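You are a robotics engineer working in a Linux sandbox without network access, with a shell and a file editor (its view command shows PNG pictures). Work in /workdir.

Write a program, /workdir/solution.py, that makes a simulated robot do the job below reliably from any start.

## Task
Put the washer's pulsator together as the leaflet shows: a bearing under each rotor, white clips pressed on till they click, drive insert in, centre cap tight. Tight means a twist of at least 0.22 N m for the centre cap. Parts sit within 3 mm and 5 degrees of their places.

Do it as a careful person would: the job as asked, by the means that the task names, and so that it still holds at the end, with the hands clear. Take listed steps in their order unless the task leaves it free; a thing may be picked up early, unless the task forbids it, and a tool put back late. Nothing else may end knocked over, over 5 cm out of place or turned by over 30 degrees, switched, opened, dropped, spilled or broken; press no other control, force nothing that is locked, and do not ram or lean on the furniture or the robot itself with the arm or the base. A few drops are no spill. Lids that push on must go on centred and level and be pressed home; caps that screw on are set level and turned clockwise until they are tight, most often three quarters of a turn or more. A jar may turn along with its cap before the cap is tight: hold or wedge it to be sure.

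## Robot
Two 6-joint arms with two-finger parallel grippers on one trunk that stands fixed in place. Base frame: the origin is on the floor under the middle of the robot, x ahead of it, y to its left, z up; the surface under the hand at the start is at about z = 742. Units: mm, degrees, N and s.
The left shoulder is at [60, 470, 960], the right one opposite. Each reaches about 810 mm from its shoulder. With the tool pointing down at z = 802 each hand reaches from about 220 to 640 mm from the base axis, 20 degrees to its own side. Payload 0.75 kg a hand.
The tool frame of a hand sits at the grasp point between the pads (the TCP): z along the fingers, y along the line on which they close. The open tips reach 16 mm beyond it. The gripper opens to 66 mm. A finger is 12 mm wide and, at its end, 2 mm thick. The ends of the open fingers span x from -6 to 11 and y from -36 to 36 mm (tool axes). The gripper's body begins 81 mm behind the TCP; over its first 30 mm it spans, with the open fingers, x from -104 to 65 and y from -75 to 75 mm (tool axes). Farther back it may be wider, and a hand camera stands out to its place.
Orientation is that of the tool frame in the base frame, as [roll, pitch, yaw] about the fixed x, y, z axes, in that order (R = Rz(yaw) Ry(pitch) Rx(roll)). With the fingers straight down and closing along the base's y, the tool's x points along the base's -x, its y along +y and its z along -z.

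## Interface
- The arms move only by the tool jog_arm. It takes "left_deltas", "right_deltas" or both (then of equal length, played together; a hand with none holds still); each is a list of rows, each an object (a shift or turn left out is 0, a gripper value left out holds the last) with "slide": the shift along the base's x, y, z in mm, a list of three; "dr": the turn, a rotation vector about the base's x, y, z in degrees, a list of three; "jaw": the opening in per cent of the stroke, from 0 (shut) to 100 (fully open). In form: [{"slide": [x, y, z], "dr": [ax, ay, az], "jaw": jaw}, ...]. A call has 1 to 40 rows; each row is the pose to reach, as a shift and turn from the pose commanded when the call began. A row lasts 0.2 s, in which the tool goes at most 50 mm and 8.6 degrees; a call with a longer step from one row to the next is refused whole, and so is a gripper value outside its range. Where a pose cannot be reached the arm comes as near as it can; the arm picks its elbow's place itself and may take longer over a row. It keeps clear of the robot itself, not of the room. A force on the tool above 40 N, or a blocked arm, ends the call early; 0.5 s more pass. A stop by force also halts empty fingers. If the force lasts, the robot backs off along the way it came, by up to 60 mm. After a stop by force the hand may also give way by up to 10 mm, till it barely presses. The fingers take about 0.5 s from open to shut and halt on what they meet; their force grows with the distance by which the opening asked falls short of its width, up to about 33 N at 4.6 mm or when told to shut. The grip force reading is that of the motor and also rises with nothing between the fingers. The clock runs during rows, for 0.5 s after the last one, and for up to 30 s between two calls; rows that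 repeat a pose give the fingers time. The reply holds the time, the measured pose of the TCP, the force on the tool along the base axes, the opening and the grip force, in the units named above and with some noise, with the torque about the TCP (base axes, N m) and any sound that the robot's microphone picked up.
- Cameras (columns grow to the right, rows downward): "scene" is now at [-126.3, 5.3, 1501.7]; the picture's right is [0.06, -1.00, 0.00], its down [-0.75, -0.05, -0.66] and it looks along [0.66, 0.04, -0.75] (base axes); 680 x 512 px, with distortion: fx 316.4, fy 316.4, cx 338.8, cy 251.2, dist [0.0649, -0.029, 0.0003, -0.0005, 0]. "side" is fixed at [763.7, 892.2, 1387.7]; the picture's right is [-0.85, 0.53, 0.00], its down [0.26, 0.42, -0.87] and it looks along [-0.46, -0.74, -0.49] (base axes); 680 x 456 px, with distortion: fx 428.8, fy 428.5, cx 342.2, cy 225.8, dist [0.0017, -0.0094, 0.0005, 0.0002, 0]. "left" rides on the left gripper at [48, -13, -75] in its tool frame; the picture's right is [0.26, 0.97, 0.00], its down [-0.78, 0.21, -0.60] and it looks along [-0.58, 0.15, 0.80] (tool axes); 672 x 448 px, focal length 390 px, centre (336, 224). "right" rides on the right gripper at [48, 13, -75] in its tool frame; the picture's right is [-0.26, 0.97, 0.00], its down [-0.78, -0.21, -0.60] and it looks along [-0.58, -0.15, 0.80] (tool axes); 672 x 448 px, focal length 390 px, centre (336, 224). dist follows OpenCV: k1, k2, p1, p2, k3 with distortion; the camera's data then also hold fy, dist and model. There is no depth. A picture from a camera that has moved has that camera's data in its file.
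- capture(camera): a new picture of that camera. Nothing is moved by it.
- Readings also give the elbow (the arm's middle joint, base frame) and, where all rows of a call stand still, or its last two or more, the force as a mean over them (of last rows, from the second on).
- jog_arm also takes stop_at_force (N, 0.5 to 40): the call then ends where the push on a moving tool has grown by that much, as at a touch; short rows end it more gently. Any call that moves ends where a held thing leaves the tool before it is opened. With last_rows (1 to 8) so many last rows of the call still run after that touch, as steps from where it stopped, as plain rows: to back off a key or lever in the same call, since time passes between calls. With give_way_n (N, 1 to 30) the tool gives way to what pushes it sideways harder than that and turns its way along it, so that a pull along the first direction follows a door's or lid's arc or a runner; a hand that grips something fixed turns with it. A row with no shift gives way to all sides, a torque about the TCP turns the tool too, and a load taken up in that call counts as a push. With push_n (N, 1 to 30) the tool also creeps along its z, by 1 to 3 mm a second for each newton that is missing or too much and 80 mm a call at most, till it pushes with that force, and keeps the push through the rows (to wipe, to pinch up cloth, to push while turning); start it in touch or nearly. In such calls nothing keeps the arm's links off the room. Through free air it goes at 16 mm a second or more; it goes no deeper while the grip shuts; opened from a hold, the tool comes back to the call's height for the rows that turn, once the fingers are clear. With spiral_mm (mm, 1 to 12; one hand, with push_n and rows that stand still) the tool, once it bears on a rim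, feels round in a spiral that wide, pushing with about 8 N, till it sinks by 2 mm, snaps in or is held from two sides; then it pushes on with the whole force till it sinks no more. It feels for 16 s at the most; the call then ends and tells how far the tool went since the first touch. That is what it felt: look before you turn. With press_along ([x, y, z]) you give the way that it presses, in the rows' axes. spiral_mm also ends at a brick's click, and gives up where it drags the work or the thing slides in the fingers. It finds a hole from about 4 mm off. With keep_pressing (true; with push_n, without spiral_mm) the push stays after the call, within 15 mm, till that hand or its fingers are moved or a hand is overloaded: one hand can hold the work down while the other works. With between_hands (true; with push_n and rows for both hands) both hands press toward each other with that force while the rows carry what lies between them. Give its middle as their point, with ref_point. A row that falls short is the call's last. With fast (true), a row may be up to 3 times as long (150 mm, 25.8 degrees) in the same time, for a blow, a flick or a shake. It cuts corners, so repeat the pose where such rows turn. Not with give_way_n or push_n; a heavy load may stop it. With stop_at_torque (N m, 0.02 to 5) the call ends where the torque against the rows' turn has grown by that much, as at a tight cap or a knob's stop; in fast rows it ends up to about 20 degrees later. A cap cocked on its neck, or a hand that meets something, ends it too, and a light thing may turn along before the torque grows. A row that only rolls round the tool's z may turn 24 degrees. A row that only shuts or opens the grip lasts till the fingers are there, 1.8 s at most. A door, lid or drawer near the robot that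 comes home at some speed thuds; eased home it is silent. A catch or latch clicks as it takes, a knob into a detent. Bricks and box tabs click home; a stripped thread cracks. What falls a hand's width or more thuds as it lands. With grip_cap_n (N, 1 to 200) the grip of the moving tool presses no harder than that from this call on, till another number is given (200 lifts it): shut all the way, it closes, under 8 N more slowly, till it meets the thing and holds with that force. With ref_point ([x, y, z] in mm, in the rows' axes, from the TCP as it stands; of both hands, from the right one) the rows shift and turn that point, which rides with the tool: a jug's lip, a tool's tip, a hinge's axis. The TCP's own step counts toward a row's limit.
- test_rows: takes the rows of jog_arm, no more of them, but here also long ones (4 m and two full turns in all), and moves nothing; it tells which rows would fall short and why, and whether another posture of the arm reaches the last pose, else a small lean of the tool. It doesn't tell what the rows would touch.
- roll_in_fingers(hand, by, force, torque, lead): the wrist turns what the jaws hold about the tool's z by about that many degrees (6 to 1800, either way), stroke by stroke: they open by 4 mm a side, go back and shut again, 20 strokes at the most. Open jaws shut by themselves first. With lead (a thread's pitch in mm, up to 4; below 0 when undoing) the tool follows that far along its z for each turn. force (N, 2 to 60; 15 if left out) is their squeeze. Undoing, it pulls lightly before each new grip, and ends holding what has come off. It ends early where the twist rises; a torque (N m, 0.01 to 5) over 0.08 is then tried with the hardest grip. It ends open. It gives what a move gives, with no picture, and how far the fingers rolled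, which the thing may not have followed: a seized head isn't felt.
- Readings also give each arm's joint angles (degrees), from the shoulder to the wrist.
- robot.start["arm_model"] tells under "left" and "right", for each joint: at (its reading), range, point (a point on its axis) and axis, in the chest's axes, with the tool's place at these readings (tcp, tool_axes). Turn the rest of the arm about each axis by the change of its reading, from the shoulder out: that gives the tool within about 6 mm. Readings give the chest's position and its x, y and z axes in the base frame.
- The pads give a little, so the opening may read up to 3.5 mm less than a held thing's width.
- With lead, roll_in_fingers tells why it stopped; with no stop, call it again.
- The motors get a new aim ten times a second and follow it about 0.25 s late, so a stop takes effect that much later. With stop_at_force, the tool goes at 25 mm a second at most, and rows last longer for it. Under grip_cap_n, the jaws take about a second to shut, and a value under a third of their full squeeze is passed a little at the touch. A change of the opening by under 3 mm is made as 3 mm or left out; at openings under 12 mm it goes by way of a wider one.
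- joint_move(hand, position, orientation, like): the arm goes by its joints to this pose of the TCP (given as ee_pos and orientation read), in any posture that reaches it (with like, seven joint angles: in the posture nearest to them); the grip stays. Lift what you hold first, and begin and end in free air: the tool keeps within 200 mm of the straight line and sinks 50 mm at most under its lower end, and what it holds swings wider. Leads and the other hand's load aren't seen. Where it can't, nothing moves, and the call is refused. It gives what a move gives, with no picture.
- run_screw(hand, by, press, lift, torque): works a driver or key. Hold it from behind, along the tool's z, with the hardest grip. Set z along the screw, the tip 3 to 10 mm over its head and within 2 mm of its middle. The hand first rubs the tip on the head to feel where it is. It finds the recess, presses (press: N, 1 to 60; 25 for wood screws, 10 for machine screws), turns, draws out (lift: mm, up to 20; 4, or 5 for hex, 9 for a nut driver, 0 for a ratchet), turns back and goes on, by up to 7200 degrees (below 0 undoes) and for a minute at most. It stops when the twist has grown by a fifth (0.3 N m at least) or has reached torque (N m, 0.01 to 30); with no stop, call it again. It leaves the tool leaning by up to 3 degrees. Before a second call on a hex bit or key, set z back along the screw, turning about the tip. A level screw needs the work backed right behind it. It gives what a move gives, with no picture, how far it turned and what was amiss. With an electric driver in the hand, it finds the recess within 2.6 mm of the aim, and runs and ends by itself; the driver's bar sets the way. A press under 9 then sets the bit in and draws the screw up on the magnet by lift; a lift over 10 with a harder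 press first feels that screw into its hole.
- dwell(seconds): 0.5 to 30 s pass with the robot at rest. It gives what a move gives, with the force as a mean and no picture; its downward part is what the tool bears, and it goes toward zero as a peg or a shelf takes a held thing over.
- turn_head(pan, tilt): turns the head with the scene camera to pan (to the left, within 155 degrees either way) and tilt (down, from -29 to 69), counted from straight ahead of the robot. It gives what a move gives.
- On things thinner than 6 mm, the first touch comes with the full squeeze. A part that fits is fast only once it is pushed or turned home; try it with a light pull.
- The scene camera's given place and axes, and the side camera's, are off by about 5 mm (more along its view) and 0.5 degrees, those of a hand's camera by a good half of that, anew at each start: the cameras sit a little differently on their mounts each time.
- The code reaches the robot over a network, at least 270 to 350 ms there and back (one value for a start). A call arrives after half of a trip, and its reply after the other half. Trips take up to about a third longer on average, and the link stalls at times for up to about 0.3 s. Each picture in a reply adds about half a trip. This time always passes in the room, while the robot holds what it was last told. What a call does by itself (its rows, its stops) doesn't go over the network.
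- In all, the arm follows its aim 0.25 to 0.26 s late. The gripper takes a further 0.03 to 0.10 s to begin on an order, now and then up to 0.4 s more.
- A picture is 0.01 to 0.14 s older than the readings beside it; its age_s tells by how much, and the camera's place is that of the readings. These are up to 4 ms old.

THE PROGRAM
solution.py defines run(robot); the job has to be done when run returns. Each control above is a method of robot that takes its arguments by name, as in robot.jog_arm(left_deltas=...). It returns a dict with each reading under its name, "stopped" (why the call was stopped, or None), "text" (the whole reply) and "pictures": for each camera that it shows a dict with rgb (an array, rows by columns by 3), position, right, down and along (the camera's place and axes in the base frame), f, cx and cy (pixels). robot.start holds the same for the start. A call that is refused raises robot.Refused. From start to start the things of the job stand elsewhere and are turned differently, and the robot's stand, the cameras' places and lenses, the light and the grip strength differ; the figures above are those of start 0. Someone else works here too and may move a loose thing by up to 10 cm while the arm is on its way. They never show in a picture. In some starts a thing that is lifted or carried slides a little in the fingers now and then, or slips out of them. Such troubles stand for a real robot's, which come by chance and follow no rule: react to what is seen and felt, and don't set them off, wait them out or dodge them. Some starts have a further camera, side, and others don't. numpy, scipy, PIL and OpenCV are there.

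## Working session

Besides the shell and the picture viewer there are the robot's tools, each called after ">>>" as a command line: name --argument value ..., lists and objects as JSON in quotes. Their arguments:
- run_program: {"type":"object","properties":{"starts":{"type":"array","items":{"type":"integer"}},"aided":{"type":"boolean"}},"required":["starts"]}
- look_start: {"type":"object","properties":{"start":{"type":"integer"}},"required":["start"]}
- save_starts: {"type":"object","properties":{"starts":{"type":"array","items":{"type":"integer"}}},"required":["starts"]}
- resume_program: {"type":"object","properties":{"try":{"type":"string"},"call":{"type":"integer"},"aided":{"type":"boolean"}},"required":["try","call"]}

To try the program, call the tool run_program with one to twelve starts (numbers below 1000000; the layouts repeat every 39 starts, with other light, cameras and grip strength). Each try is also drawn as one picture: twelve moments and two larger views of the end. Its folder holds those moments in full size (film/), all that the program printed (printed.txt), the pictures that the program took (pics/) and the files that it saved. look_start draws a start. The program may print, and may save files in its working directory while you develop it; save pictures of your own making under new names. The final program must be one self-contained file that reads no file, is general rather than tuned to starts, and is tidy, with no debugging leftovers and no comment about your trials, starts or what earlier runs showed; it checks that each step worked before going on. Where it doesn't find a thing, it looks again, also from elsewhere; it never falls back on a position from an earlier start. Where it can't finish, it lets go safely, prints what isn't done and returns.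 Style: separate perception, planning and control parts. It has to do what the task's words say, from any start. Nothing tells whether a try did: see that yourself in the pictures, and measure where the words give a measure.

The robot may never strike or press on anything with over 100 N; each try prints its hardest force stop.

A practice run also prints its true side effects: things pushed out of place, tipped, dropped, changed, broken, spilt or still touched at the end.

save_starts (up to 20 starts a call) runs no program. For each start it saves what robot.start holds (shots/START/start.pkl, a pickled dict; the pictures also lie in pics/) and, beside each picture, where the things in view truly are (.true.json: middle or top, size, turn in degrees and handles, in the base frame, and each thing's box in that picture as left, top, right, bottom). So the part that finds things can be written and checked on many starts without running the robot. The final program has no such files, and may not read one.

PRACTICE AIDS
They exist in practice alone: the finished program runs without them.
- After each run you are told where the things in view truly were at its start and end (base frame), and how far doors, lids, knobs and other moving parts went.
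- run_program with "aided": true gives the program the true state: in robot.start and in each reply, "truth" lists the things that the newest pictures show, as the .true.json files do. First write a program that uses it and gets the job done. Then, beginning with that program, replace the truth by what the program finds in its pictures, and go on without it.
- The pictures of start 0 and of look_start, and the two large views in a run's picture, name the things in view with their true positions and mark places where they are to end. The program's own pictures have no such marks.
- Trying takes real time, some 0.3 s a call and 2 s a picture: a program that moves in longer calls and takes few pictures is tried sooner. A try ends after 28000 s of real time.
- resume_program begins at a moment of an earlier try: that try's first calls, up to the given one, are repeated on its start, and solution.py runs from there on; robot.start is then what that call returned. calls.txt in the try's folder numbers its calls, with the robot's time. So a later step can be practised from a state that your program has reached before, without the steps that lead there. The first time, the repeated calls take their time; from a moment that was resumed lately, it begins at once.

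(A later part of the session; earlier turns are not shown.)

```bash
cd /workdir && cat src/40_plan.py src/60_arm.py
```

```text
# ======================================================================================
# Planning
# ======================================================================================

HAND_CORNERS = np.array([(x, y * mirror, z) for mirror in (1, -1) for x, y, z in (
    (65, 35, -78), (30, 75, -81), (-35, 75, -81), (-104, 35, -103), (-104, 35, -145), (65, 35, -125),
    (35, 75, -125), (-35, 75, -125), (35, 35, -230), (-35, 35, -230))], float)
HAND_FACES = np.unique(ConvexHull(HAND_CORNERS).equations.round(4), axis=0)
TIP_CORNERS = np.array([(x, y, 0.0) for x in (-1, 1) for y in (-1, 1)])
TRAVEL_LEVEL = 80.0
STAND_OFF = 40.0


def straight_path(start, goal, step):
    shift, turn = start.gap_to(goal)
    count = int(max(shift / step, turn / min(7.0, step)) - 0.01) + 1
    return [start.toward(goal, (i + 1) / count) for i in range(count)]


def fixed_obstacles():
    """Points of the disc's frame on disc, pegs, ribs, board's edge, and on what stands at the back of the bench."""
    along = np.arange(38.0, 136.0, 4.0)
    rib = np.vstack([np.column_stack([along, np.full(len(along), y), np.interp(along, (38, 115, 135), (6, 23, 14))])
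                     for y in (-4, 4)])
    depth, width = BOARD_HALF
    edge = ([(x, y, BOARD_TOP) for x in (-depth, depth) for y in np.arange(-width, width, 5)]
            + [(x, y, BOARD_TOP) for y in (-width, width) for x in np.arange(-depth, depth, 5)])
    leaflet = [(238 + 0.4 * up, y, BENCH_TOP + up) for up in range(0, 281, 28) for y in range(-240, 241, 40)]
    laundry = [(x, y, BENCH_TOP + 65) for x in (240, 280, 320) for y in range(-600, 601, 40) if abs(y) > 250]
    return np.vstack([circle(DISC_RADIUS, 0.0, 160), circle(21, HUB_TOP, 24), edge, leaflet, laundry]
                     + [rib @ rot(Z * angle).T for angle in (60, 180, 300)]
                     + [peg + circle(4, z, 4) for peg in PEGS for z in (15, PEG_SHOULDER, PEG_TOP)]
                     + [pin + circle(4, 12, 4) for pin in BOARD_PINS])


class Room:
    """What a hand has to keep clear of."""

    FIXED = fixed_obstacles()
    ROBOT = np.vstack([[(x, y, 835) for x in (130, 182) for y in range(-600, 601, 30)]]
                      + [SHOULDER[side] + circle(85, -60.0, 16) for side in SIDES])

    def __init__(self, disc, parts):
        self.disc, self.to_disc, self.parts = disc, disc.inverse(), parts
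        self.points = np.vstack([disc @ self.FIXED, self.ROBOT] + [part.pose @ part.kind.hull for part in parts])

    def clearance(self, tool, opening):
        """Free space around the fingers and around the rest of the hand."""
        points = tool.inverse() @ self.points[((self.points - tool.p) ** 2).sum(1) < 250 ** 2]
        near = points[points[:, 2] > -81]
        near[:, 1] = np.abs(near[:, 1])
        fingers = outside_finger(near, 1, opening).max(1).min(initial=50)
        body = (points @ HAND_FACES[:, :3].T + HAND_FACES[:, 3]).max(1).min(initial=50)
        corners = self.to_disc @ (tool @ HAND_CORNERS)
        tips = self.to_disc @ (tool @ (FINGERTIPS + TIP_CORNERS * (5, opening / 2 + 2, 0)))
        return (min(fingers, 2 * (tips[:, 2] - ground_level(tips)).min()),
                min(body, (corners[:, 2] - ground_level(corners, 8.0)).min()))

    def crowding(self, tool, opening):
        """Cost of a pose for its nearness to things."""
        fingers, body = self.clearance(tool, opening)
        if fingers < 1.5 or body < 6:
            return np.inf
        return max(0, 6 - fingers) ** 2 / 10 + max(0, 20 - body) ** 2 / 150


def strain(side, tool, pressing=False):
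    """Cost of a pose for its nearness to the ends of the arm's reach and of its joints."""
    reach = stretch(side, tool)
    if reach > 590:
        return np.inf
    q = inverse(side, tool)
    spare = np.array([((64 if pressing else 67.5) - q[1]) / 8, (168 - q[2]) / 25, (120 - abs(q[3])) / 50,
                      (q[4] - 16) / 20, (119 - q[4]) / 10, (166 - abs(q[5])) / 5, (590 - reach) / 35])
    return np.inf if spare.min() < 0 else float((np.maximum(1 - spare, 0) ** 2).sum())


@dataclass(frozen=True)
class Grip:
    """A way to hold a part: the fingers lean from its axis, and come from its top or from below."""

    side: str
    kind: Kind
    lean: int
    from_below: bool = False
    on_corners: bool = False

    @property
    def width(self):
        wide = self.on_corners or (self.from_below and not self.kind.six_sided)
        return 2 * self.kind.radius if wide else self.kind.grip_width

    @property
    def cost(self):
        return ((self.lean + 12) / 35) ** 2 + 2 * self.on_corners

    @cached_property
    def tool(self):
        """The tool's pose in the part's frame, with the fingers closing along its y."""
        axes = hand_axes(0, self.lean)
        tool = Pose(Z * self.kind.grip_level - axes @ FINGERTIPS, axes)
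        return UPSIDE_DOWN @ tool if self.from_below else tool


@dataclass
class Stance:
    """A part's pose, and the spin about its axis from which a grip takes it there."""

    cost: float
    pose: Pose = None
    spin: float = 0.0


LEANS = range(-45, 56, 5)
NOWHERE = Stance(np.inf)
REGRIP_COST = 6.0


def cheapest(options, default=None):
    return min(options, key=lambda option: option.cost, default=default)


def stances(room, kind, poses, spare):
    """For each grip that can hold a part at one of these poses, with the fingers that much wider, the best stance."""
    best = {}
    for pose, side, lean, from_below in product(poses, SIDES, LEANS, (False, True)):
        tilt = angle_between(pose.axis, -Z if from_below else Z)
        if tilt - abs(lean) > 60:
            continue
        grip = Grip(side, kind, lean, from_below)
        for spin in range(0, 360, 30 if kind.six_sided or tilt > 80 else 15):
            tool = pose.spun(spin) @ grip.tool
            cost = strain(side, tool) if tool.axis[2] < -0.5 else np.inf
            if cost < np.inf:
                key = replace(grip, on_corners=kind.six_sided and spin % 60 > 0)
                cost += 12 * tool.R[2, 1] ** 2 + strain(side, tool.shifted(Z * 50)) / 4
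                if cost < best.get(key, NOWHERE).cost:
                    cost += room.crowding(tool, min(STROKE, key.width + spare))
                    best[key] = cheapest([best.get(key, NOWHERE), Stance(cost, pose, spin)])
    return {grip: stance for grip, stance in best.items() if stance.cost < np.inf}


def free_spots(room, kind, tilt):
    """Poses on the board, well away from other things, in which a part can be set down at that tilt."""
    lowest = (kind.hull @ rot(Y * tilt).T)[:, 2].min()
    others = [(room.disc.p, DISC_RADIUS - 15)] + [(pin, 12.0) for pin in room.disc @ BOARD_PINS]
    others += [(part.pose.p, part.kind.radius + 5) for part in room.parts]
    front = kind.radius + (30 if tilt else 10) - BOARD_HALF[0]
    spots = [room.disc @ np.array([x, y * mirror, BOARD_TOP - lowest]) for mirror in (1, -1) for x, y in (
        (front, 95), (front, 135), (-70, 168), (front, 280), (-50, 265), (-50, 350), (30, 175), (30, 290))]
    return [Pose(spot, rot(Z * yaw) @ rot(Y * tilt)) for spot in spots for yaw in range(0, 360, 30 if tilt else 360)
            if all(norm((spot - middle)[:2]) > kind.radius + radius + 20 for middle, radius in others)]


@dataclass
class Transfer:
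    """One pick and place; cost counts those that have to follow it as well."""

    cost: float
    part: Part
    grip: Grip
    start: Stance
    end: Stance
    final: bool


def plan_transfer(room, part, goal, regrips):
    """The first transfer of the best way to a goal with up to that many regrips, by either arm; or None.

    Between two transfers the part rests on the board: upright, or on its side if it has to be turned over.
    """
    kind = part.kind
    finals = stances(room, kind, [goal, goal @ UPSIDE_DOWN] if kind.two_way else [goal], 9)
    ends = dict(finals)
    if regrips:
        spots = free_spots(room, kind, 0)
        if part.pose.axis[2] < -0.1:
            spots += free_spots(room, kind, 90)
        rests = [stances(room, kind, [spot], 14) for spot in spots]
        for _ in range(regrips):
            onward = [min((stance.cost + grip.cost + ends.get(grip, NOWHERE).cost for grip, stance in rest.items()),
                          default=np.inf) for rest in rests]
            for rest, more in zip(rests, onward):
                for grip, stance in rest.items():
                    ends[grip] = cheapest([ends.get(grip, NOWHERE), replace(stance, cost=stance.cost + REGRIP_COST + more)])
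    best = cheapest(Transfer(start.cost + grip.cost + ends[grip].cost, part, grip, start, ends[grip],
                             ends[grip] is finals.get(grip))
                    for grip, start in stances(room, kind, [part.pose], 12).items() if grip in ends)
    return best if best and best.cost < np.inf else None


def plan_press(room, kind, top, bottom):
    """The arm, and its tool's pose relative to the point it bears on, to press a part's top down between two points."""
    best = (np.inf, None)
    for side, facing, lean in product(SIDES, range(0, 360, 15), range(-48, 49, 8)):
        axes = hand_axes(facing, lean)
        tool = Pose(-axes @ (FINGERTIPS + X * 4.2 * np.sign(lean)), axes)
        cost = (lean / 25) ** 2 + (lean > 0) / 2 + sum(strain(side, tool.shifted(end), True) for end in (top, bottom))
        if cost < best[0]:
            cost += strain(side, tool.shifted(top + Z * 40)) / 4 + room.crowding(tool.shifted(bottom), kind.press_opening + 8)
            best = min(best, (cost, (side, tool)), key=lambda option: option[0])
    return best[1]


def plan_strokes(room, cap):
    """The grip, and the spins from first to last, of the longest clockwise stroke on the cap; or None."""
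    best = (0.0, None)
    for side, lean in product(SIDES, LEANS):
        grip, stroke, last_roll = Grip(side, CAP, lean), [], 0.0
        for spin in range(720, 0, -5):
            tool = cap.spun(spin) @ grip.tool
            cost = strain(side, tool) + strain(side, tool.shifted(Z * 40)) / 4
            roll = inverse(side, tool)[5]
            free = cost < 1.2 and abs(roll - last_roll) < 30 and cost + room.crowding(tool, STROKE) < 2.5
            stroke, last_roll = stroke[-36:] + [spin] if free else [], roll
            merit = min(len(stroke), 25) + len(stroke) / 3 - abs(lean + 5) / 6
            if len(stroke) > 4 and merit > best[0]:
                best = (merit, (grip, stroke))
    return best[1]


def plan_view(room, side, point, distance, sight, slant, near):
    """The cost and the pose of the tool to see a point along a line that is slanted from a direction of sight.

    near is a set of joint angles to stay close to.
    """
    mirror = 1 if side == "right" else -1
    eye, along = np.array([48, 13 * mirror, -75]), unit([-0.5, -0.14 * mirror, 0.85])
    best = (np.inf, None)
    for facing, lean, farther in product(range(0, 360, 15), range(-65, 41, 10), (0, 60, 140)):
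        axes = hand_axes(facing, lean)
        tool = Pose(point - axes @ (eye + along * (distance + farther)), axes)
        cost = ((angle_between(axes @ along, sight) - slant) / 15) ** 2 + farther / 40
        if cost < best[0] and (tool @ FINGERTIPS)[2] > max(room.disc.p[2] + 20, point[2] + 30):
            cost += strain(side, tool) / 2
            if cost < best[0]:
                cost += norm(inverse(side, tool) - near) / 250
                if cost < best[0] and min(room.clearance(tool, STROKE)) > 20:
                    best = (cost, tool)
    return best


def plan_travel(room, side, start, goal):
    """Poses, one a row, that lead up from the start, across by the joints and down to the goal."""
    def raised(pose, more=0.0):
        pose = pose.shifted(Z * max(0, room.disc.p[2] + TRAVEL_LEVEL + more - (pose @ FINGERTIPS)[2]))
        wrist = pose.p - pose.axis * HAND - SHOULDER[side]
        return pose.shifted(-unit(wrist) * max(0, norm(wrist) - 594))

    high_start, high_goal = raised(start), raised(goal)
    first, last = inverse(side, high_start), inverse(side, high_goal)
    best = (-np.inf, None)
    for tuck in (0, 50, 100, 160):
        across = [high_start]
        for share in np.linspace(0, 1, int(np.abs(last - first).sum()) + 2):
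            pose = forward(side, first + share * (last - first))
            bulge = tuck * np.sin(np.pi * share)
            pose = raised(pose.shifted(-rot(Z * heading(pose.p - SHOULDER[side]))[:, 0] * bulge), bulge / 2)
            shift, turn = across[-1].gap_to(pose)
            if shift > 28 or turn > 6.8:
                across.append(pose)
        free = min((min(room.clearance(pose, STROKE)) for pose in across[1:]), default=50)
        if free > best[0] + 2:
            best = (free, across[1:])
        if free > 28:
            break
    return straight_path(start, high_start, 20) + best[1] + [high_goal] * 2 + straight_path(high_goal, goal, 15)


# ======================================================================================
# Control
# ======================================================================================

class Trouble(Exception):
    """A step did not work."""


class Link:
    """The line to the robot; keeps its newest readings."""

    def __init__(self, robot):
        self.robot = robot
        self.readings = robot.start

    def call(self, name, **arguments):
        try:
            reply = getattr(self.robot, name)(**arguments)
        except self.robot.Refused as refusal:
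            raise Trouble(f"{name} was refused: {refusal}") from refusal
        if "left_ee_pos" in reply:
            self.readings = reply
        return reply

    def view(self, camera):
        return View(self.call("capture", camera=camera)["pictures"][camera])

    def read_pose(self, side):
        roll, pitch, yaw = self.readings[f"{side}_orientation"]
        return Pose(self.readings[f"{side}_ee_pos"], rot(Z * yaw) @ rot(Y * pitch) @ rot(X * roll))


def joint_friction(side, q):
    """How far each joint sags from its command, and how far friction holds it back when it moves."""
    tool, jac = forward(side, q, with_jacobian=True)
    upper, fore = np.sin(np.radians([q[1] + UPPER_ARM_CRANK, q[1] + q[2]]))
    load = upper + 0.83 * fore + 0.18 * (rot(-Z * q[0]) @ tool.axis)[0]
    sag = np.array([0, load, 0.27 * fore, -0.6 * jac[2, 3] / HAND, 0.07 - 0.33 * jac[2, 4] / HAND, 0])
    return sag, np.array([0.13, 0.46 + 0.48 * abs(load), 0.35, 0.12, 0.16, 0.12])


class Arm:
    """Moves one arm through true (calibrated) tool poses, leading its joints by their sag and friction."""

    STIFFNESS = np.array([43.0, 265.0, 227.0, 78.0, 37.0, 10.4]) * 1000    # N mm per radian
    ROW_SHIFT, ROW_TURN, ROWS = 48.0, 8.3, 40

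    def __init__(self, link, side, calibration):
        self.link, self.side, self.calibration = link, side, calibration
        self.q = self._joints_at(link.read_pose(side))
        self._start_afresh()

    errors = property(lambda self: self.calibration.errors[self.side])
    pose = property(lambda self: self.errors.tool(self.q))
    target = property(lambda self: self.errors.tool(self.planned))
    opening = property(lambda self: self.link.readings[f"{self.side}_finger_gap"])
    force = property(lambda self: np.array(self.link.readings.get(f"{self.side}_mean force")
                                           or self.link.readings[f"{self.side}_force"]))
    torque = property(lambda self: np.array(self.link.readings[f"{self.side}_torque"]))

    def _start_afresh(self):
        """Guesses the command from the readings; the next free move corrects the guess in full."""
        self.planned = self.turning_point = self.q
        self.way = np.zeros(6)
        self.aim = self._aim_for(self.q)
        self.trim_gain = 1.0

    def _joints_at(self, read):
        """The joint readings, sharpened by the finer reading of the tool's pose."""
        q = np.delete(np.array(self.link.readings[f"{self.side}_joint angles"], float), 2)
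        q *= (-1, 1, 1, -1, 1, -1) if self.side == "left" else 1
        tool, jac = forward(self.side, q, with_jacobian=True)
        jac[:3] = np.radians(jac[:3])
        miss = np.r_[read.p - tool.p, rotvec(read.R @ tool.R.T)]
        return q + np.linalg.solve(jac.T @ jac + np.eye(6), jac.T @ miss)

    def look(self):
        """A picture from the hand's camera, with the camera's calibrated pose."""
        view = self.link.view(self.side)
        self.q = self._joints_at(view.pose @ self.errors.given_mount.inverse())
        return View(view.picture, self.pose @ self.errors.mount, self.pose, self.opening)

    def _send(self, aims, opening=None, **options):
        """Plays commanded poses."""
        steps, last = [], self.aim
        for aim in aims:
            shift, turn = last.gap_to(aim)
            count = int(max(shift / self.ROW_SHIFT, turn / self.ROW_TURN)) + 1
            steps += [last.toward(aim, (i + 1) / count) for i in range(count)]
            last = aim
        jaw = {} if opening is None else {"jaw": float(np.clip(100 * opening / STROKE, 0, 100))}
        for first in range(0, len(steps), self.ROWS):
            batch = steps[first:first + self.ROWS]
            rows = [{"slide": (step.p - self.aim.p).tolist(), "dr": rotvec(step.R @ self.aim.R.T).tolist(), **jaw}
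                    for step in batch]
            stopped = self.link.call("jog_arm", **{f"{self.side}_deltas": rows}, **options)["stopped"]
            self.aim, self.q = batch[-1], self._joints_at(self.link.read_pose(self.side))
            if stopped:
                self._start_afresh()
                raise Trouble(f"the {self.side} arm stopped: {stopped}")

    def _aim_for(self, q, push=np.zeros(3)):
        """The command that brings the joints to q against their friction and, there, exerts a push (N)."""
        sag, friction = joint_friction(self.side, q)
        tool, jac = forward(self.side, q + self.errors.offsets(q), with_jacobian=True)
        wind = np.degrees(jac.T @ np.r_[push, np.cross(tool.R @ FINGERTIPS, push)] / self.STIFFNESS)
        return forward(self.side, q - sag + self.way * friction + wind)

    def follow(self, poses, opening=None, trim=np.eye(3), rest=2, push=np.zeros(3), **options):
        """Passes through the poses, one a row.

        trim projects the miss at the end onto the directions in which nothing holds the tool up:
        in those, the miss is the command's own error, and later moves make up for it.
        """
        aims = []
        for pose in poses:
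            q = self.errors.readings(pose)
            travel, way = q - self.turning_point, self.way
            self.way = np.where(np.abs(travel) > 0.2 * joint_friction(self.side, q)[1], np.sign(travel), way)
            self.turning_point = np.where(travel * self.way > 0, q, self.turning_point)
            if (way != self.way)[1:3].any() and not aims:
                aims.append(self._aim_for(self.planned, push))
            aims.append(self._aim_for(q, push))
            self.planned = q
        self._send(aims + aims[-1:] * rest, opening, **options)
        if trim is not None:
            self.aim = Pose(self.aim.p + self.trim_gain * trim @ (self.pose.p - self.target.p),
                            rot(self.trim_gain ** 2 * rotvec(self.pose.R @ self.target.R.T)) @ self.aim.R)
            self.trim_gain = max(0.4, 0.6 * self.trim_gain)

    def line(self, goal, step=20.0, **options):
        """Moves straight to a pose."""
        self.follow(straight_path(self.target, goal, step), **options)

    def creep(self, goal, step=3.0, give=4.0, **options):
        """Moves straight to a pose, a short step a call; returns False if the tool is held up on the way."""
        way = unit(goal.p - self.target.p)
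        for pose in straight_path(self.target, goal, step):
            self.follow([pose], **options)
            if (pose.p - self.pose.p) @ way > give:
                return False
        return True

    def relax(self):
        """Takes all strain off the arm where it stands."""
        self.planned = self.turning_point = self.q
        self.way = np.zeros(6)
        self._send([self._aim_for(self.q)] * 2)

    def press(self, pose, push, rows=3):
        """Builds up a push (N) at a pose where the tool is held up, with the joints ready to follow it."""
        self.planned = self.turning_point = self.errors.readings(pose)
        self.way = np.tanh((self.errors.readings(pose.shifted(unit(push))) - self.planned) / 0.015)
        aim = self._aim_for(self.planned, push)
        self._send([self.aim.toward(aim, (i + 1) / rows) for i in range(rows)] + [aim] * 2)

    def set_opening(self, opening, rest=1, **options):
        self._send([self.aim] * (1 + rest), opening, **options)
```

```bash
cd /workdir && cat dev/common.py dev/xhead.py dev/xpick.py dev/x10.py dev/rd.py dev/load.py dev/brief.sh
```

```text
import pickle, time
np.set_printoptions(suppress=True,linewidth=200,precision=2)
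LOG=open('log.txt','w'); DUMP=open('D.pkl','wb'); G={'n':0,'truth':None,'t':0}
def log(*a): print(f"{G['n']:4d}",*[round(x,2) if isinstance(x,float) else x for x in a],file=LOG,flush=True)
def dump(**k): pickle.dump(dict(n=G['n'],**{a:(b.p,b.R) if isinstance(b,Pose) else b for a,b in k.items()}),DUMP); DUMP.flush()
def _wrap():
    call,look=Link.call,Arm.look
    def c(self,name,**k):
        G['n']+=1; r=call(self,name,**k)
        if name=='capture': G['truth']=r.get('truth')
        else:
            G['t']=r.get('t',G['t'])
            extra=[l for l in r['text'].split('\n') if l and not l.startswith(('left_','right_','chest','head','t:','stops so far')) and 'joints allow' not in l]
            if extra: log('  !!',extra)
        return r
    def l(self):
        v=look(self); v.n=G['n']
        dump(tag='look',side=self.side,q=self.q,pic={k:x for k,x in v.picture.items() if k!='rgb'},cam=v.pose,tool=v.tool,gap=v.opening,truth=G['truth'],disc=self.calibration.disc); return v
    Link.call,Arm.look=c,l
_wrap()
NAMES={'rotor bearing':BEARING,'small rotor':ROTOR,'rotor clip':CLIP,'drive insert':INSERT,'centre cap':CAP}
def true_near(kind,p):
    l=[t for t in G['truth'] or [] if NAMES.get(t['name']) is kind]
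    if not l: return None
    t=min(l,key=lambda t:norm(t['centre']-p)); return t['centre'],t['yaw'],t.get('tilt',0),t['foot_top_z']
PARK={s:Pose(SHOULDER[s]*[1,1.12,1]+[190,0,10],hand_axes(0,0)) for s in SIDES}
LEVEL=np.diag([1.,1,0])
def run(robot):
    link=Link(robot)
    cal=Calibration({s:link.read_pose(s).inverse()@View(robot.start['pictures'][s]).pose for s in SIDES})
    arms={s:Arm(link,s,cal) for s in SIDES}
    for s in SIDES: arms[s].follow(plan_travel(Room(Pose([1500,0,850]),[]),s,arms[s].pose,PARK[s]))
    cal.rough_disc=cal.disc=spot_disc(link.view('scene'),780.); T=G['truth']; parts=[]; cur=[None]
    def room(but=None): return Room(cal.disc,[p for p in parts if p is not but])
    def go(a,g,**k):
        if cur[0] not in (None,a): b=cur[0]; b.follow(plan_travel(room(),b.side,b.target,PARK[b.side]))
        cur[0]=a; a.follow(plan_travel(room(),a.side,a.target,g),**k)
    def sight(a,v,doubt=15,add=True):
        c=camera_over_disc(v,cal.disc,doubt)
        if c is None: log('no sighting'); return cal.disc
        d=v.pose@c.inverse(); add or log('sight',d.p-cal.disc.p,rotvec(d.R@cal.disc.R.T))
        if add: cal.sightings.append((a.side,a.q,c)); cal.solve()
        return d
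    for s in SIDES:
        a=arms[s]; az=heading(cal.disc.p-SHOULDER[s]); V=[]
        for k,(daz,lean,dist) in enumerate([(-150,-15,330),(-150,-30,220),(-70,0,230),(0,15,260),(70,0,230),(150,-60,420),(150,-30,200)]):
            R=hand_axes(az+daz,lean); m=a.errors.mount
            g=Pose(cal.disc.p-R@m.axis*dist-R@m.p,R); g.p[2]=max(g.p[2],cal.disc.p[2]+90)
            while stretch(s,g)>580: g=g.shifted(-rot(Z*az)[:,0]*5)
            go(a,g,rest=3); v=a.look(); V.append(v); sight(a,v,60 if k<2 else 30)
        cal.fingertips[s]=find_fingertips(V); cal.solve(); log(cal.disc.p,cal.errors[s].values)
    T=G['truth']; b=[t for t in T if t['name']=='pulsator parts board'][0]; td=Pose(b['centre'][:2]+[b['foot_top_z'][0]+40],rot(Z*(b['yaw']+90))); log('true disc',td.p)
    parts+=[Part(NAMES[t['name']],cal.disc@td.inverse()@Pose(t['centre'],rot(Z*(t['yaw']+30)))) for t in T if t['name'] in NAMES and not t.get('tilt')]
    def st(a,tag): log(tag,'miss',a.pose.p-a.target.p,rotvec(a.pose.R@a.target.R.T),'F',a.force,'T',a.torque,'gap',a.opening)
    def rel(ps,ref): d=ref.inverse()@ps; return np.r_[d.p,rotvec(d.R)]
    rng=np.random.default_rng(1)
    def inhand(a,kind,held):
        v=a.look(); e=v.tool@held; ps=kind.outline.fit([v],e,e,(1.5,1.5,.15,.1,.1,.5),e.R); p2=kind.outline.fit([v],ps,ps,(1.5,1.5,1.5,1,3,1),v.tool.R)
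        log('inhand',ps.p-e.p,kind.outline.match(v,ps),'free',p2.p-ps.p,rotvec(p2.R@ps.R.T),kind.outline.match(v,p2),true_near(kind,ps.p)); dump(tag='fit',kind=kind.name,pose=ps,what='hand'); return v,v.tool.inverse()@ps
    def pick(kind,seat):
        part=min((p for p in parts if p.kind is kind and norm((p.pose.p-cal.disc.p)[:2])>140),key=lambda p:abs(p.pose.p[0]-450))
        tr=min(filter(None,(plan_transfer(room(part),s,kind,part.pose,cal.disc@Pose(seat),pressing=False) for s in SIDES)),key=lambda t:t.cost); a=arms[tr.side]
        lean=round(np.degrees(np.arcsin(tr.grip.R[2,0]))); log('=====',kind.name,tr.side,tr.cost,'lean',-lean)
        g=part.pose@tr.grip; go(a,g.shifted(-g.axis*STAND_OFF),opening=66,rest=3); v=a.look()
        e=part.pose; ps=kind.outline.fit([v],kind.outline.slide(v,[e],12)[0],e,(30,30,.5,.1,.1,5 if kind.six_sided else .01))
        if kind.outline.match(v,ps)[0]<.55: log('gone',kind.outline.match(v,ps)); parts.remove(part); return pick(kind,seat)
        g=ps@tr.grip; a.line(g.shifted(-g.axis*10),step=10,opening=kind.grip_width+14); a.creep(g,step=3.5); v=a.look()
        e=ps; ps=kind.outline.fit([v],e,e,(3,3,.5,.1,.1,5 if kind.six_sided else .01)); dump(tag='fit',kind=kind.name,pose=ps,what='pre')
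        a.set_opening(0,rest=2); held=a.pose.inverse()@ps; held.p[1]=0
        a.line(a.target.shifted(Z*25),step=6); v,held=inhand(a,kind,held); parts.remove(part)
        return a,held,-lean,cal.disc.inverse()@tr.end
    def trial(kind,k,mouth,seat,release=False,top=30):
        peg=PEGS[k]; a,held,lean,end=pick(kind,peg+Z*(seat+kind.height/2)); end=Pose(peg+Z*kind.height/2,end.R)
        go(a,cal.disc@end.shifted(Z*52)@held.inverse()); v,held=inhand(a,kind,held); d=sight(a,v,add=False); log('peg',k,'q',a.q)
        at=lambda h:d@end.shifted(Z*h)@held.inverse(); Rr=rot(Z*heading(d@peg-SHOULDER[a.side]))
        err=lambda:(a.pose@held@(-Z*kind.height/2)-d@peg)@Rr
        def show(tag): log(tag,err(),'F',(a.force@Rr).round(0))
        for h in np.arange(49,seat-4,-3):
            a.follow([at(h)],trim=np.eye(3) if h>mouth+2 else LEVEL if h>mouth-1 else None)
            if h<mouth+4: show(f'down {h}')
            if err()[2]-h>3.5 and h<mouth: break
        if release:
            a.relax(); a.set_opening(kind.grip_width+9,rest=3); a.look(); log('released',true_near(kind,d@peg)); a.set_opening(0,rest=2); log(a.opening)
        f=3; n=0
        while f<=top and n<22 and a.opening>10:
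            z=err()[2]; a.press(at(z),-Z*f); show(f'press {f}'); n+=1
            if z-err()[2]<1: f+=3
            if err()[2]<seat+1.5 and z-err()[2]<1 and kind is not CLIP: break
        v,held=inhand(a,kind,held); a.relax(); a.set_opening(kind.grip_width+9,rest=2); a.line(a.target.shifted(Z*45),step=8); v=a.look(); log('left',true_near(kind,d@peg)); cal.disc=sight(a,v,add=False); cal.disc=Pose(cal.disc.p,swing(cal.disc.axis,Z)@cal.disc.R)
    for args in ((BEARING,1,30,0,True),(BEARING,2,30,0),(BEARING,0,30,0),(ROTOR,2,30,8,True),(ROTOR,1,30,8),(ROTOR,0,30,8),(CLIP,2,36,30),(CLIP,0,36,30),(CLIP,1,36,30)):
        try: trial(*args)
        except ValueError: log('no plan',args[0].name,args[1])
        except Trouble as e:
            log('TROUBLE',e); a=cur[0]; a.set_opening(66); a.line(a.pose.shifted(Z*60))
import pickle,glob,sys
from load import *
def records(run):
    f=open(f'/workdir/runs/{run}/D.pkl','rb'); out=[]
    while 1:
        try: out.append(pickle.load(f))
        except EOFError: return out
import functools,os
@functools.cache
def _files(run):
    fs=sorted((f for f in glob.glob(f'/workdir/runs/{run}/pics/*.png') if not os.path.basename(f).startswith('000')),key=lambda f:int(os.path.basename(f).split('_')[0]))
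    ns=[int(l.split()[0]) for l in open(f'/workdir/runs/{run}/calls.txt') if 'capture' in l]
    assert len(fs)==len(ns),(len(fs),len(ns))
    return dict(zip(ns,fs))
def pic_file(run,n): return _files(run)[n]
def P(t): return Pose(*t)
def view_of(run,d):
    rgb=cv2.imread(pic_file(run,d['n']))[...,::-1].copy()
    v=View({**d['pic'],'rgb':rgb},P(d['cam']),P(d['tool']),d['gap']); v.n=d['n']; v.truth=d.get('truth'); v.disc=P(d['disc']) if d['disc'] else None; return v
KINDS={k.name:k for k in (INSERT,CAP,BEARING,ROTOR,CLIP)}
def crop(v,items,size=160,out=420,at=None,text=''):
    c=v.project(items[0][1].p) if at is None else np.array(at,float); s=out/size
    M=np.float32([[s,0,out/2-s*c[0]],[0,s,out/2-s*c[1]]]); im=cv2.warpAffine(v.rgb,M,(out,out),flags=cv2.INTER_CUBIC)
    for (k,ps),col in zip(items,[(255,0,0),(0,255,0),(0,0,255)]*9):
        for p in k.outline.trace(v,ps)[1]: cv2.circle(im,tuple(np.round((p-c)*s+out/2).astype(int).tolist()),1,col,-1)
    cv2.putText(im,f'{v.n} {text}',(3,14),0,.45,(255,255,0),1); return im
def sheet(ims,name,cols=3):
    ims=list(ims)
    while len(ims)%cols: ims.append(ims[0]*0)
    cv2.imwrite(f'/workdir/tmp/{name}.png',np.vstack([np.hstack(ims[i:i+cols]) for i in range(0,len(ims),cols)])[...,::-1])
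import glob as _g, warnings
for _f in sorted(_g.glob('/workdir/src/*.py')): exec(compile(open(_f).read(),_f,'exec'))
np.set_printoptions(suppress=True,linewidth=200,precision=2)
from mosaic import mosaic
__all__=[k for k in globals() if not k.startswith('__')]
tr -s ' ' | sed -E 's/\.0([],])/\1/g; s/([0-9])\.([] ])/\1\2/g; s/(\.[0-9])[0-9]/\1/g; s/\[ /[/g; s/ \]/]/g' | cut -c1-${1:-170}
```

View /workdir/start0/pics/000_scene.png

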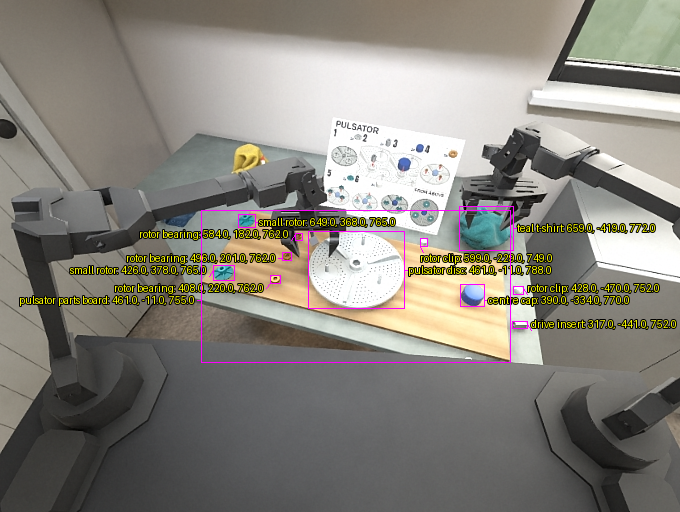

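```bash
cd /workdir && ls shots/0 shots/0/pics runs | head -80; cat dev/truth.py dev/t_plan.py dev/mosaic.py; python3 -c "
import json,glob
f=sorted(glob.glob('shots/0/pics/*.true.json'))
print(f)
print(open(f[0]).read()[:3500])"
```

```text
runs:
002_start1
004_start0
005_start6
006_start0
006_start3
007_start21
007_start33
007_start35
007_start4
008_start21
008_start4
009_start21
009_start33
009_start35
009_start4
010_start0
010_start14
010_start17
010_start2
011_start4
012_start21
012_start4
013_start11
013_start29
013_start4
014_start11
014_start4
015_start11
015_start4
016_start11
016_start29

shots/0:
pics
start.pkl

shots/0/pics:
000_left.json
000_left.png
000_left.true.json
000_right.json
000_right.png
000_right.true.json
000_scene.json
000_scene.png
000_scene.true.json
000_side.json
000_side.png
000_side.true.json
import json,glob
def truth(n):
    T={}
    for f in glob.glob(f'/workdir/shots/{n}/pics/*.true.json'):
        j=json.load(open(f)); j=j if isinstance(j,list) else j.get('things',j)
        for t in j: T[(t['name'],tuple(t.get('centre',[0])))]=t
    return list(T.values())
from load import *
from truth import truth
import time
NAMES={'rotor bearing':BEARING,'small rotor':ROTOR,'rotor clip':CLIP,'drive insert':INSERT,'centre cap':CAP}
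for n in (4,11,29,32,34,25):
    T=truth(n); b=[t for t in T if t['name']=='pulsator parts board'][0]; td=Pose(b['centre'][:2]+[b['foot_top_z'][0]+40],rot(Z*(b['yaw']+90)))
    parts=[Part(NAMES[t['name']],Pose(t['centre'],rot(Z*(t['yaw']+30)))) for t in T if t['name'] in NAMES and not t.get('tilt')]
    for kind,seat in ((INSERT,(0,0,12)),(CAP,(0,0,20)),(BEARING,PEGS[1]+Z*4),(ROTOR,PEGS[1]+Z*19),(CLIP,PEGS[1]+Z*37)):
        part=min((p for p in parts if p.kind is kind),key=lambda p:abs(p.pose.p[0]-450)); t0=time.time()
        print(n,kind.name,[tr and (round(tr.cost,1),round(np.degrees(np.arcsin(-tr.grip.R[2,0])))) for tr in (plan_transfer(Room(td,[p for p in parts if p is not part]),s,kind,part.pose,td@Pose(seat),pressing=kind is CLIP) for s in SIDES)],round(time.time()-t0,2))
import sys,cv2,numpy as np
def mosaic(files,out,cols=3,scale=1.0,labels=None):
    ims=[]
    for i,f in enumerate(files):
        im=cv2.imread(f) if isinstance(f,str) else f.copy()
        if scale!=1: im=cv2.resize(im,None,fx=scale,fy=scale,interpolation=cv2.INTER_CUBIC if scale>1 else cv2.INTER_AREA)
        lab=labels[i] if labels else (f[-28:] if isinstance(f,str) else '')
        cv2.putText(im,lab,(3,14),0,0.45,(0,0,0),3);cv2.putText(im,lab,(3,14),0,0.45,(0,255,255),1)
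        ims.append(im)
    h=max(i.shape[0] for i in ims);w=max(i.shape[1] for i in ims)
    rows=(len(ims)+cols-1)//cols
    M=np.zeros((rows*h,cols*w,3),np.uint8)
    for k,i in enumerate(ims): M[(k//cols)*h:(k//cols)*h+i.shape[0],(k%cols)*w:(k%cols)*w+i.shape[1]]=i
    cv2.imwrite(out,M)
if __name__=='__main__':
    mosaic(sys.argv[4:],sys.argv[1],int(sys.argv[2]),float(sys.argv[3]))
['shots/0/pics/000_left.true.json', 'shots/0/pics/000_right.true.json', 'shots/0/pics/000_scene.true.json', 'shots/0/pics/000_side.true.json']
{"time_s": 0.0, "things": [{"name": "rotor bearing", "centre": [408.0, 220.0, 762.0], "size": [26.0, 26.0, 8.0], "yaw": -102.0, "tilt": 0, "foot_top_z": [758.0, 766.0], "box": [454, 159, 488, 185]}, {"name": "small rotor", "centre": [426.0, 378.0, 765.0], "size": [56.0, 56.0, 22.0], "yaw": -156.0, "tilt": 0, "foot_top_z": [754.0, 776.0], "box": [581, 207, 650, 258]}, {"name": "rotor bearing", "centre": [496.0, 201.0, 762.0], "size": [26.0, 26.0, 8.0], "yaw": -102.0, "tilt": 0, "foot_top_z": [758.0, 766.0], "box": [395, 234, 423, 260]}, {"name": "small rotor", "centre": [662.0, 139.0, 764.0], "size": [56.0, 56.0, 22.0], "yaw": 144.0, "tilt": 24, "foot_top_z": [739.0, 789.0], "box": [284, 322, 330, 353]}, {"name": "rotor bearing", "centre": [584.0, 182.0, 762.0], "size": [26.0, 26.0, 8.0], "yaw": -102.0, "tilt": 0, "foot_top_z": [758.0, 766.0], "box": [349, 293, 373, 315]}, {"name": "small rotor", "centre": [649.0, 368.0, 765.0], "size": [56.0, 56.0, 22.0], "yaw": -30.0, "tilt": 0, "foot_top_z": [754.0, 776.0], "box": [462, 355, 484, 386]}, {"name": "drive insert", "centre": [317.0, -441.0, 752.0], "size": [19.0, 22.0, 28.0], "yaw": -175.0, "tilt": 90, "foot_top_z": [742.0, 761.0]}, {"name": "rotor clip", "centre": [599.0, -229.0, 749.0], "size": [20.0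, 20.0, 13.0], "yaw": 53.0, "tilt": 0, "foot_top_z": [742.0, 755.0]}, {"name": "rotor clip", "centre": [206.0, -291.0, 749.0], "size": [20.0, 20.0, 13.0], "yaw": -27.0, "tilt": 180, "foot_top_z": [742.0, 755.0]}, {"name": "rotor clip", "centre": [428.0, -470.0, 752.0], "size": [20.0, 20.0, 13.0], "yaw": -134.0, "tilt": 90, "foot_top_z": [740.0, 764.0]}, {"name": "centre cap", "centre": [390.0, -334.0, 770.0], "size": [54.0, 54.0, 31.0], "yaw": -68.0, "tilt": 0, "foot_top_z": [754.0, 785.0]}, {"name": "pulsator disc", "centre": [461.0, -11.0, 788.0], "size": [280.0, 280.0, 60.0], "yaw": -102.0, "tilt": 0, "foot_top_z": [757.0, 818.0], "box": [0, 0, 356, 290]}, {"name": "pulsator parts board", "centre": [461.0, -11.0, 755.0], "size": [840.0, 320.0, 26.0], "yaw": -102.0, "tilt": 0, "foot_top_z": [742.0, 768.0], "box": [0, 0, 672, 390]}, {"name": "teal t-shirt", "centre": [659.0, -419.0, 772.0], "corners": [[568.0, -407.0, 776.0], [665.0, -522.0, 746.0], [766.0, -408.0, 746.0], [658.0, -342.0, 790.0]], "top_z": 839.0, "own_corners": [[716.0, -415.0, 744.0], [691.0, -474.0, 744.0], [647.0, -519.0, 744.0], [618.0, -394.0, 743.0]], "lies_open": 0.21, "neck": [653.0, -473.0, 770.0]}]}
```

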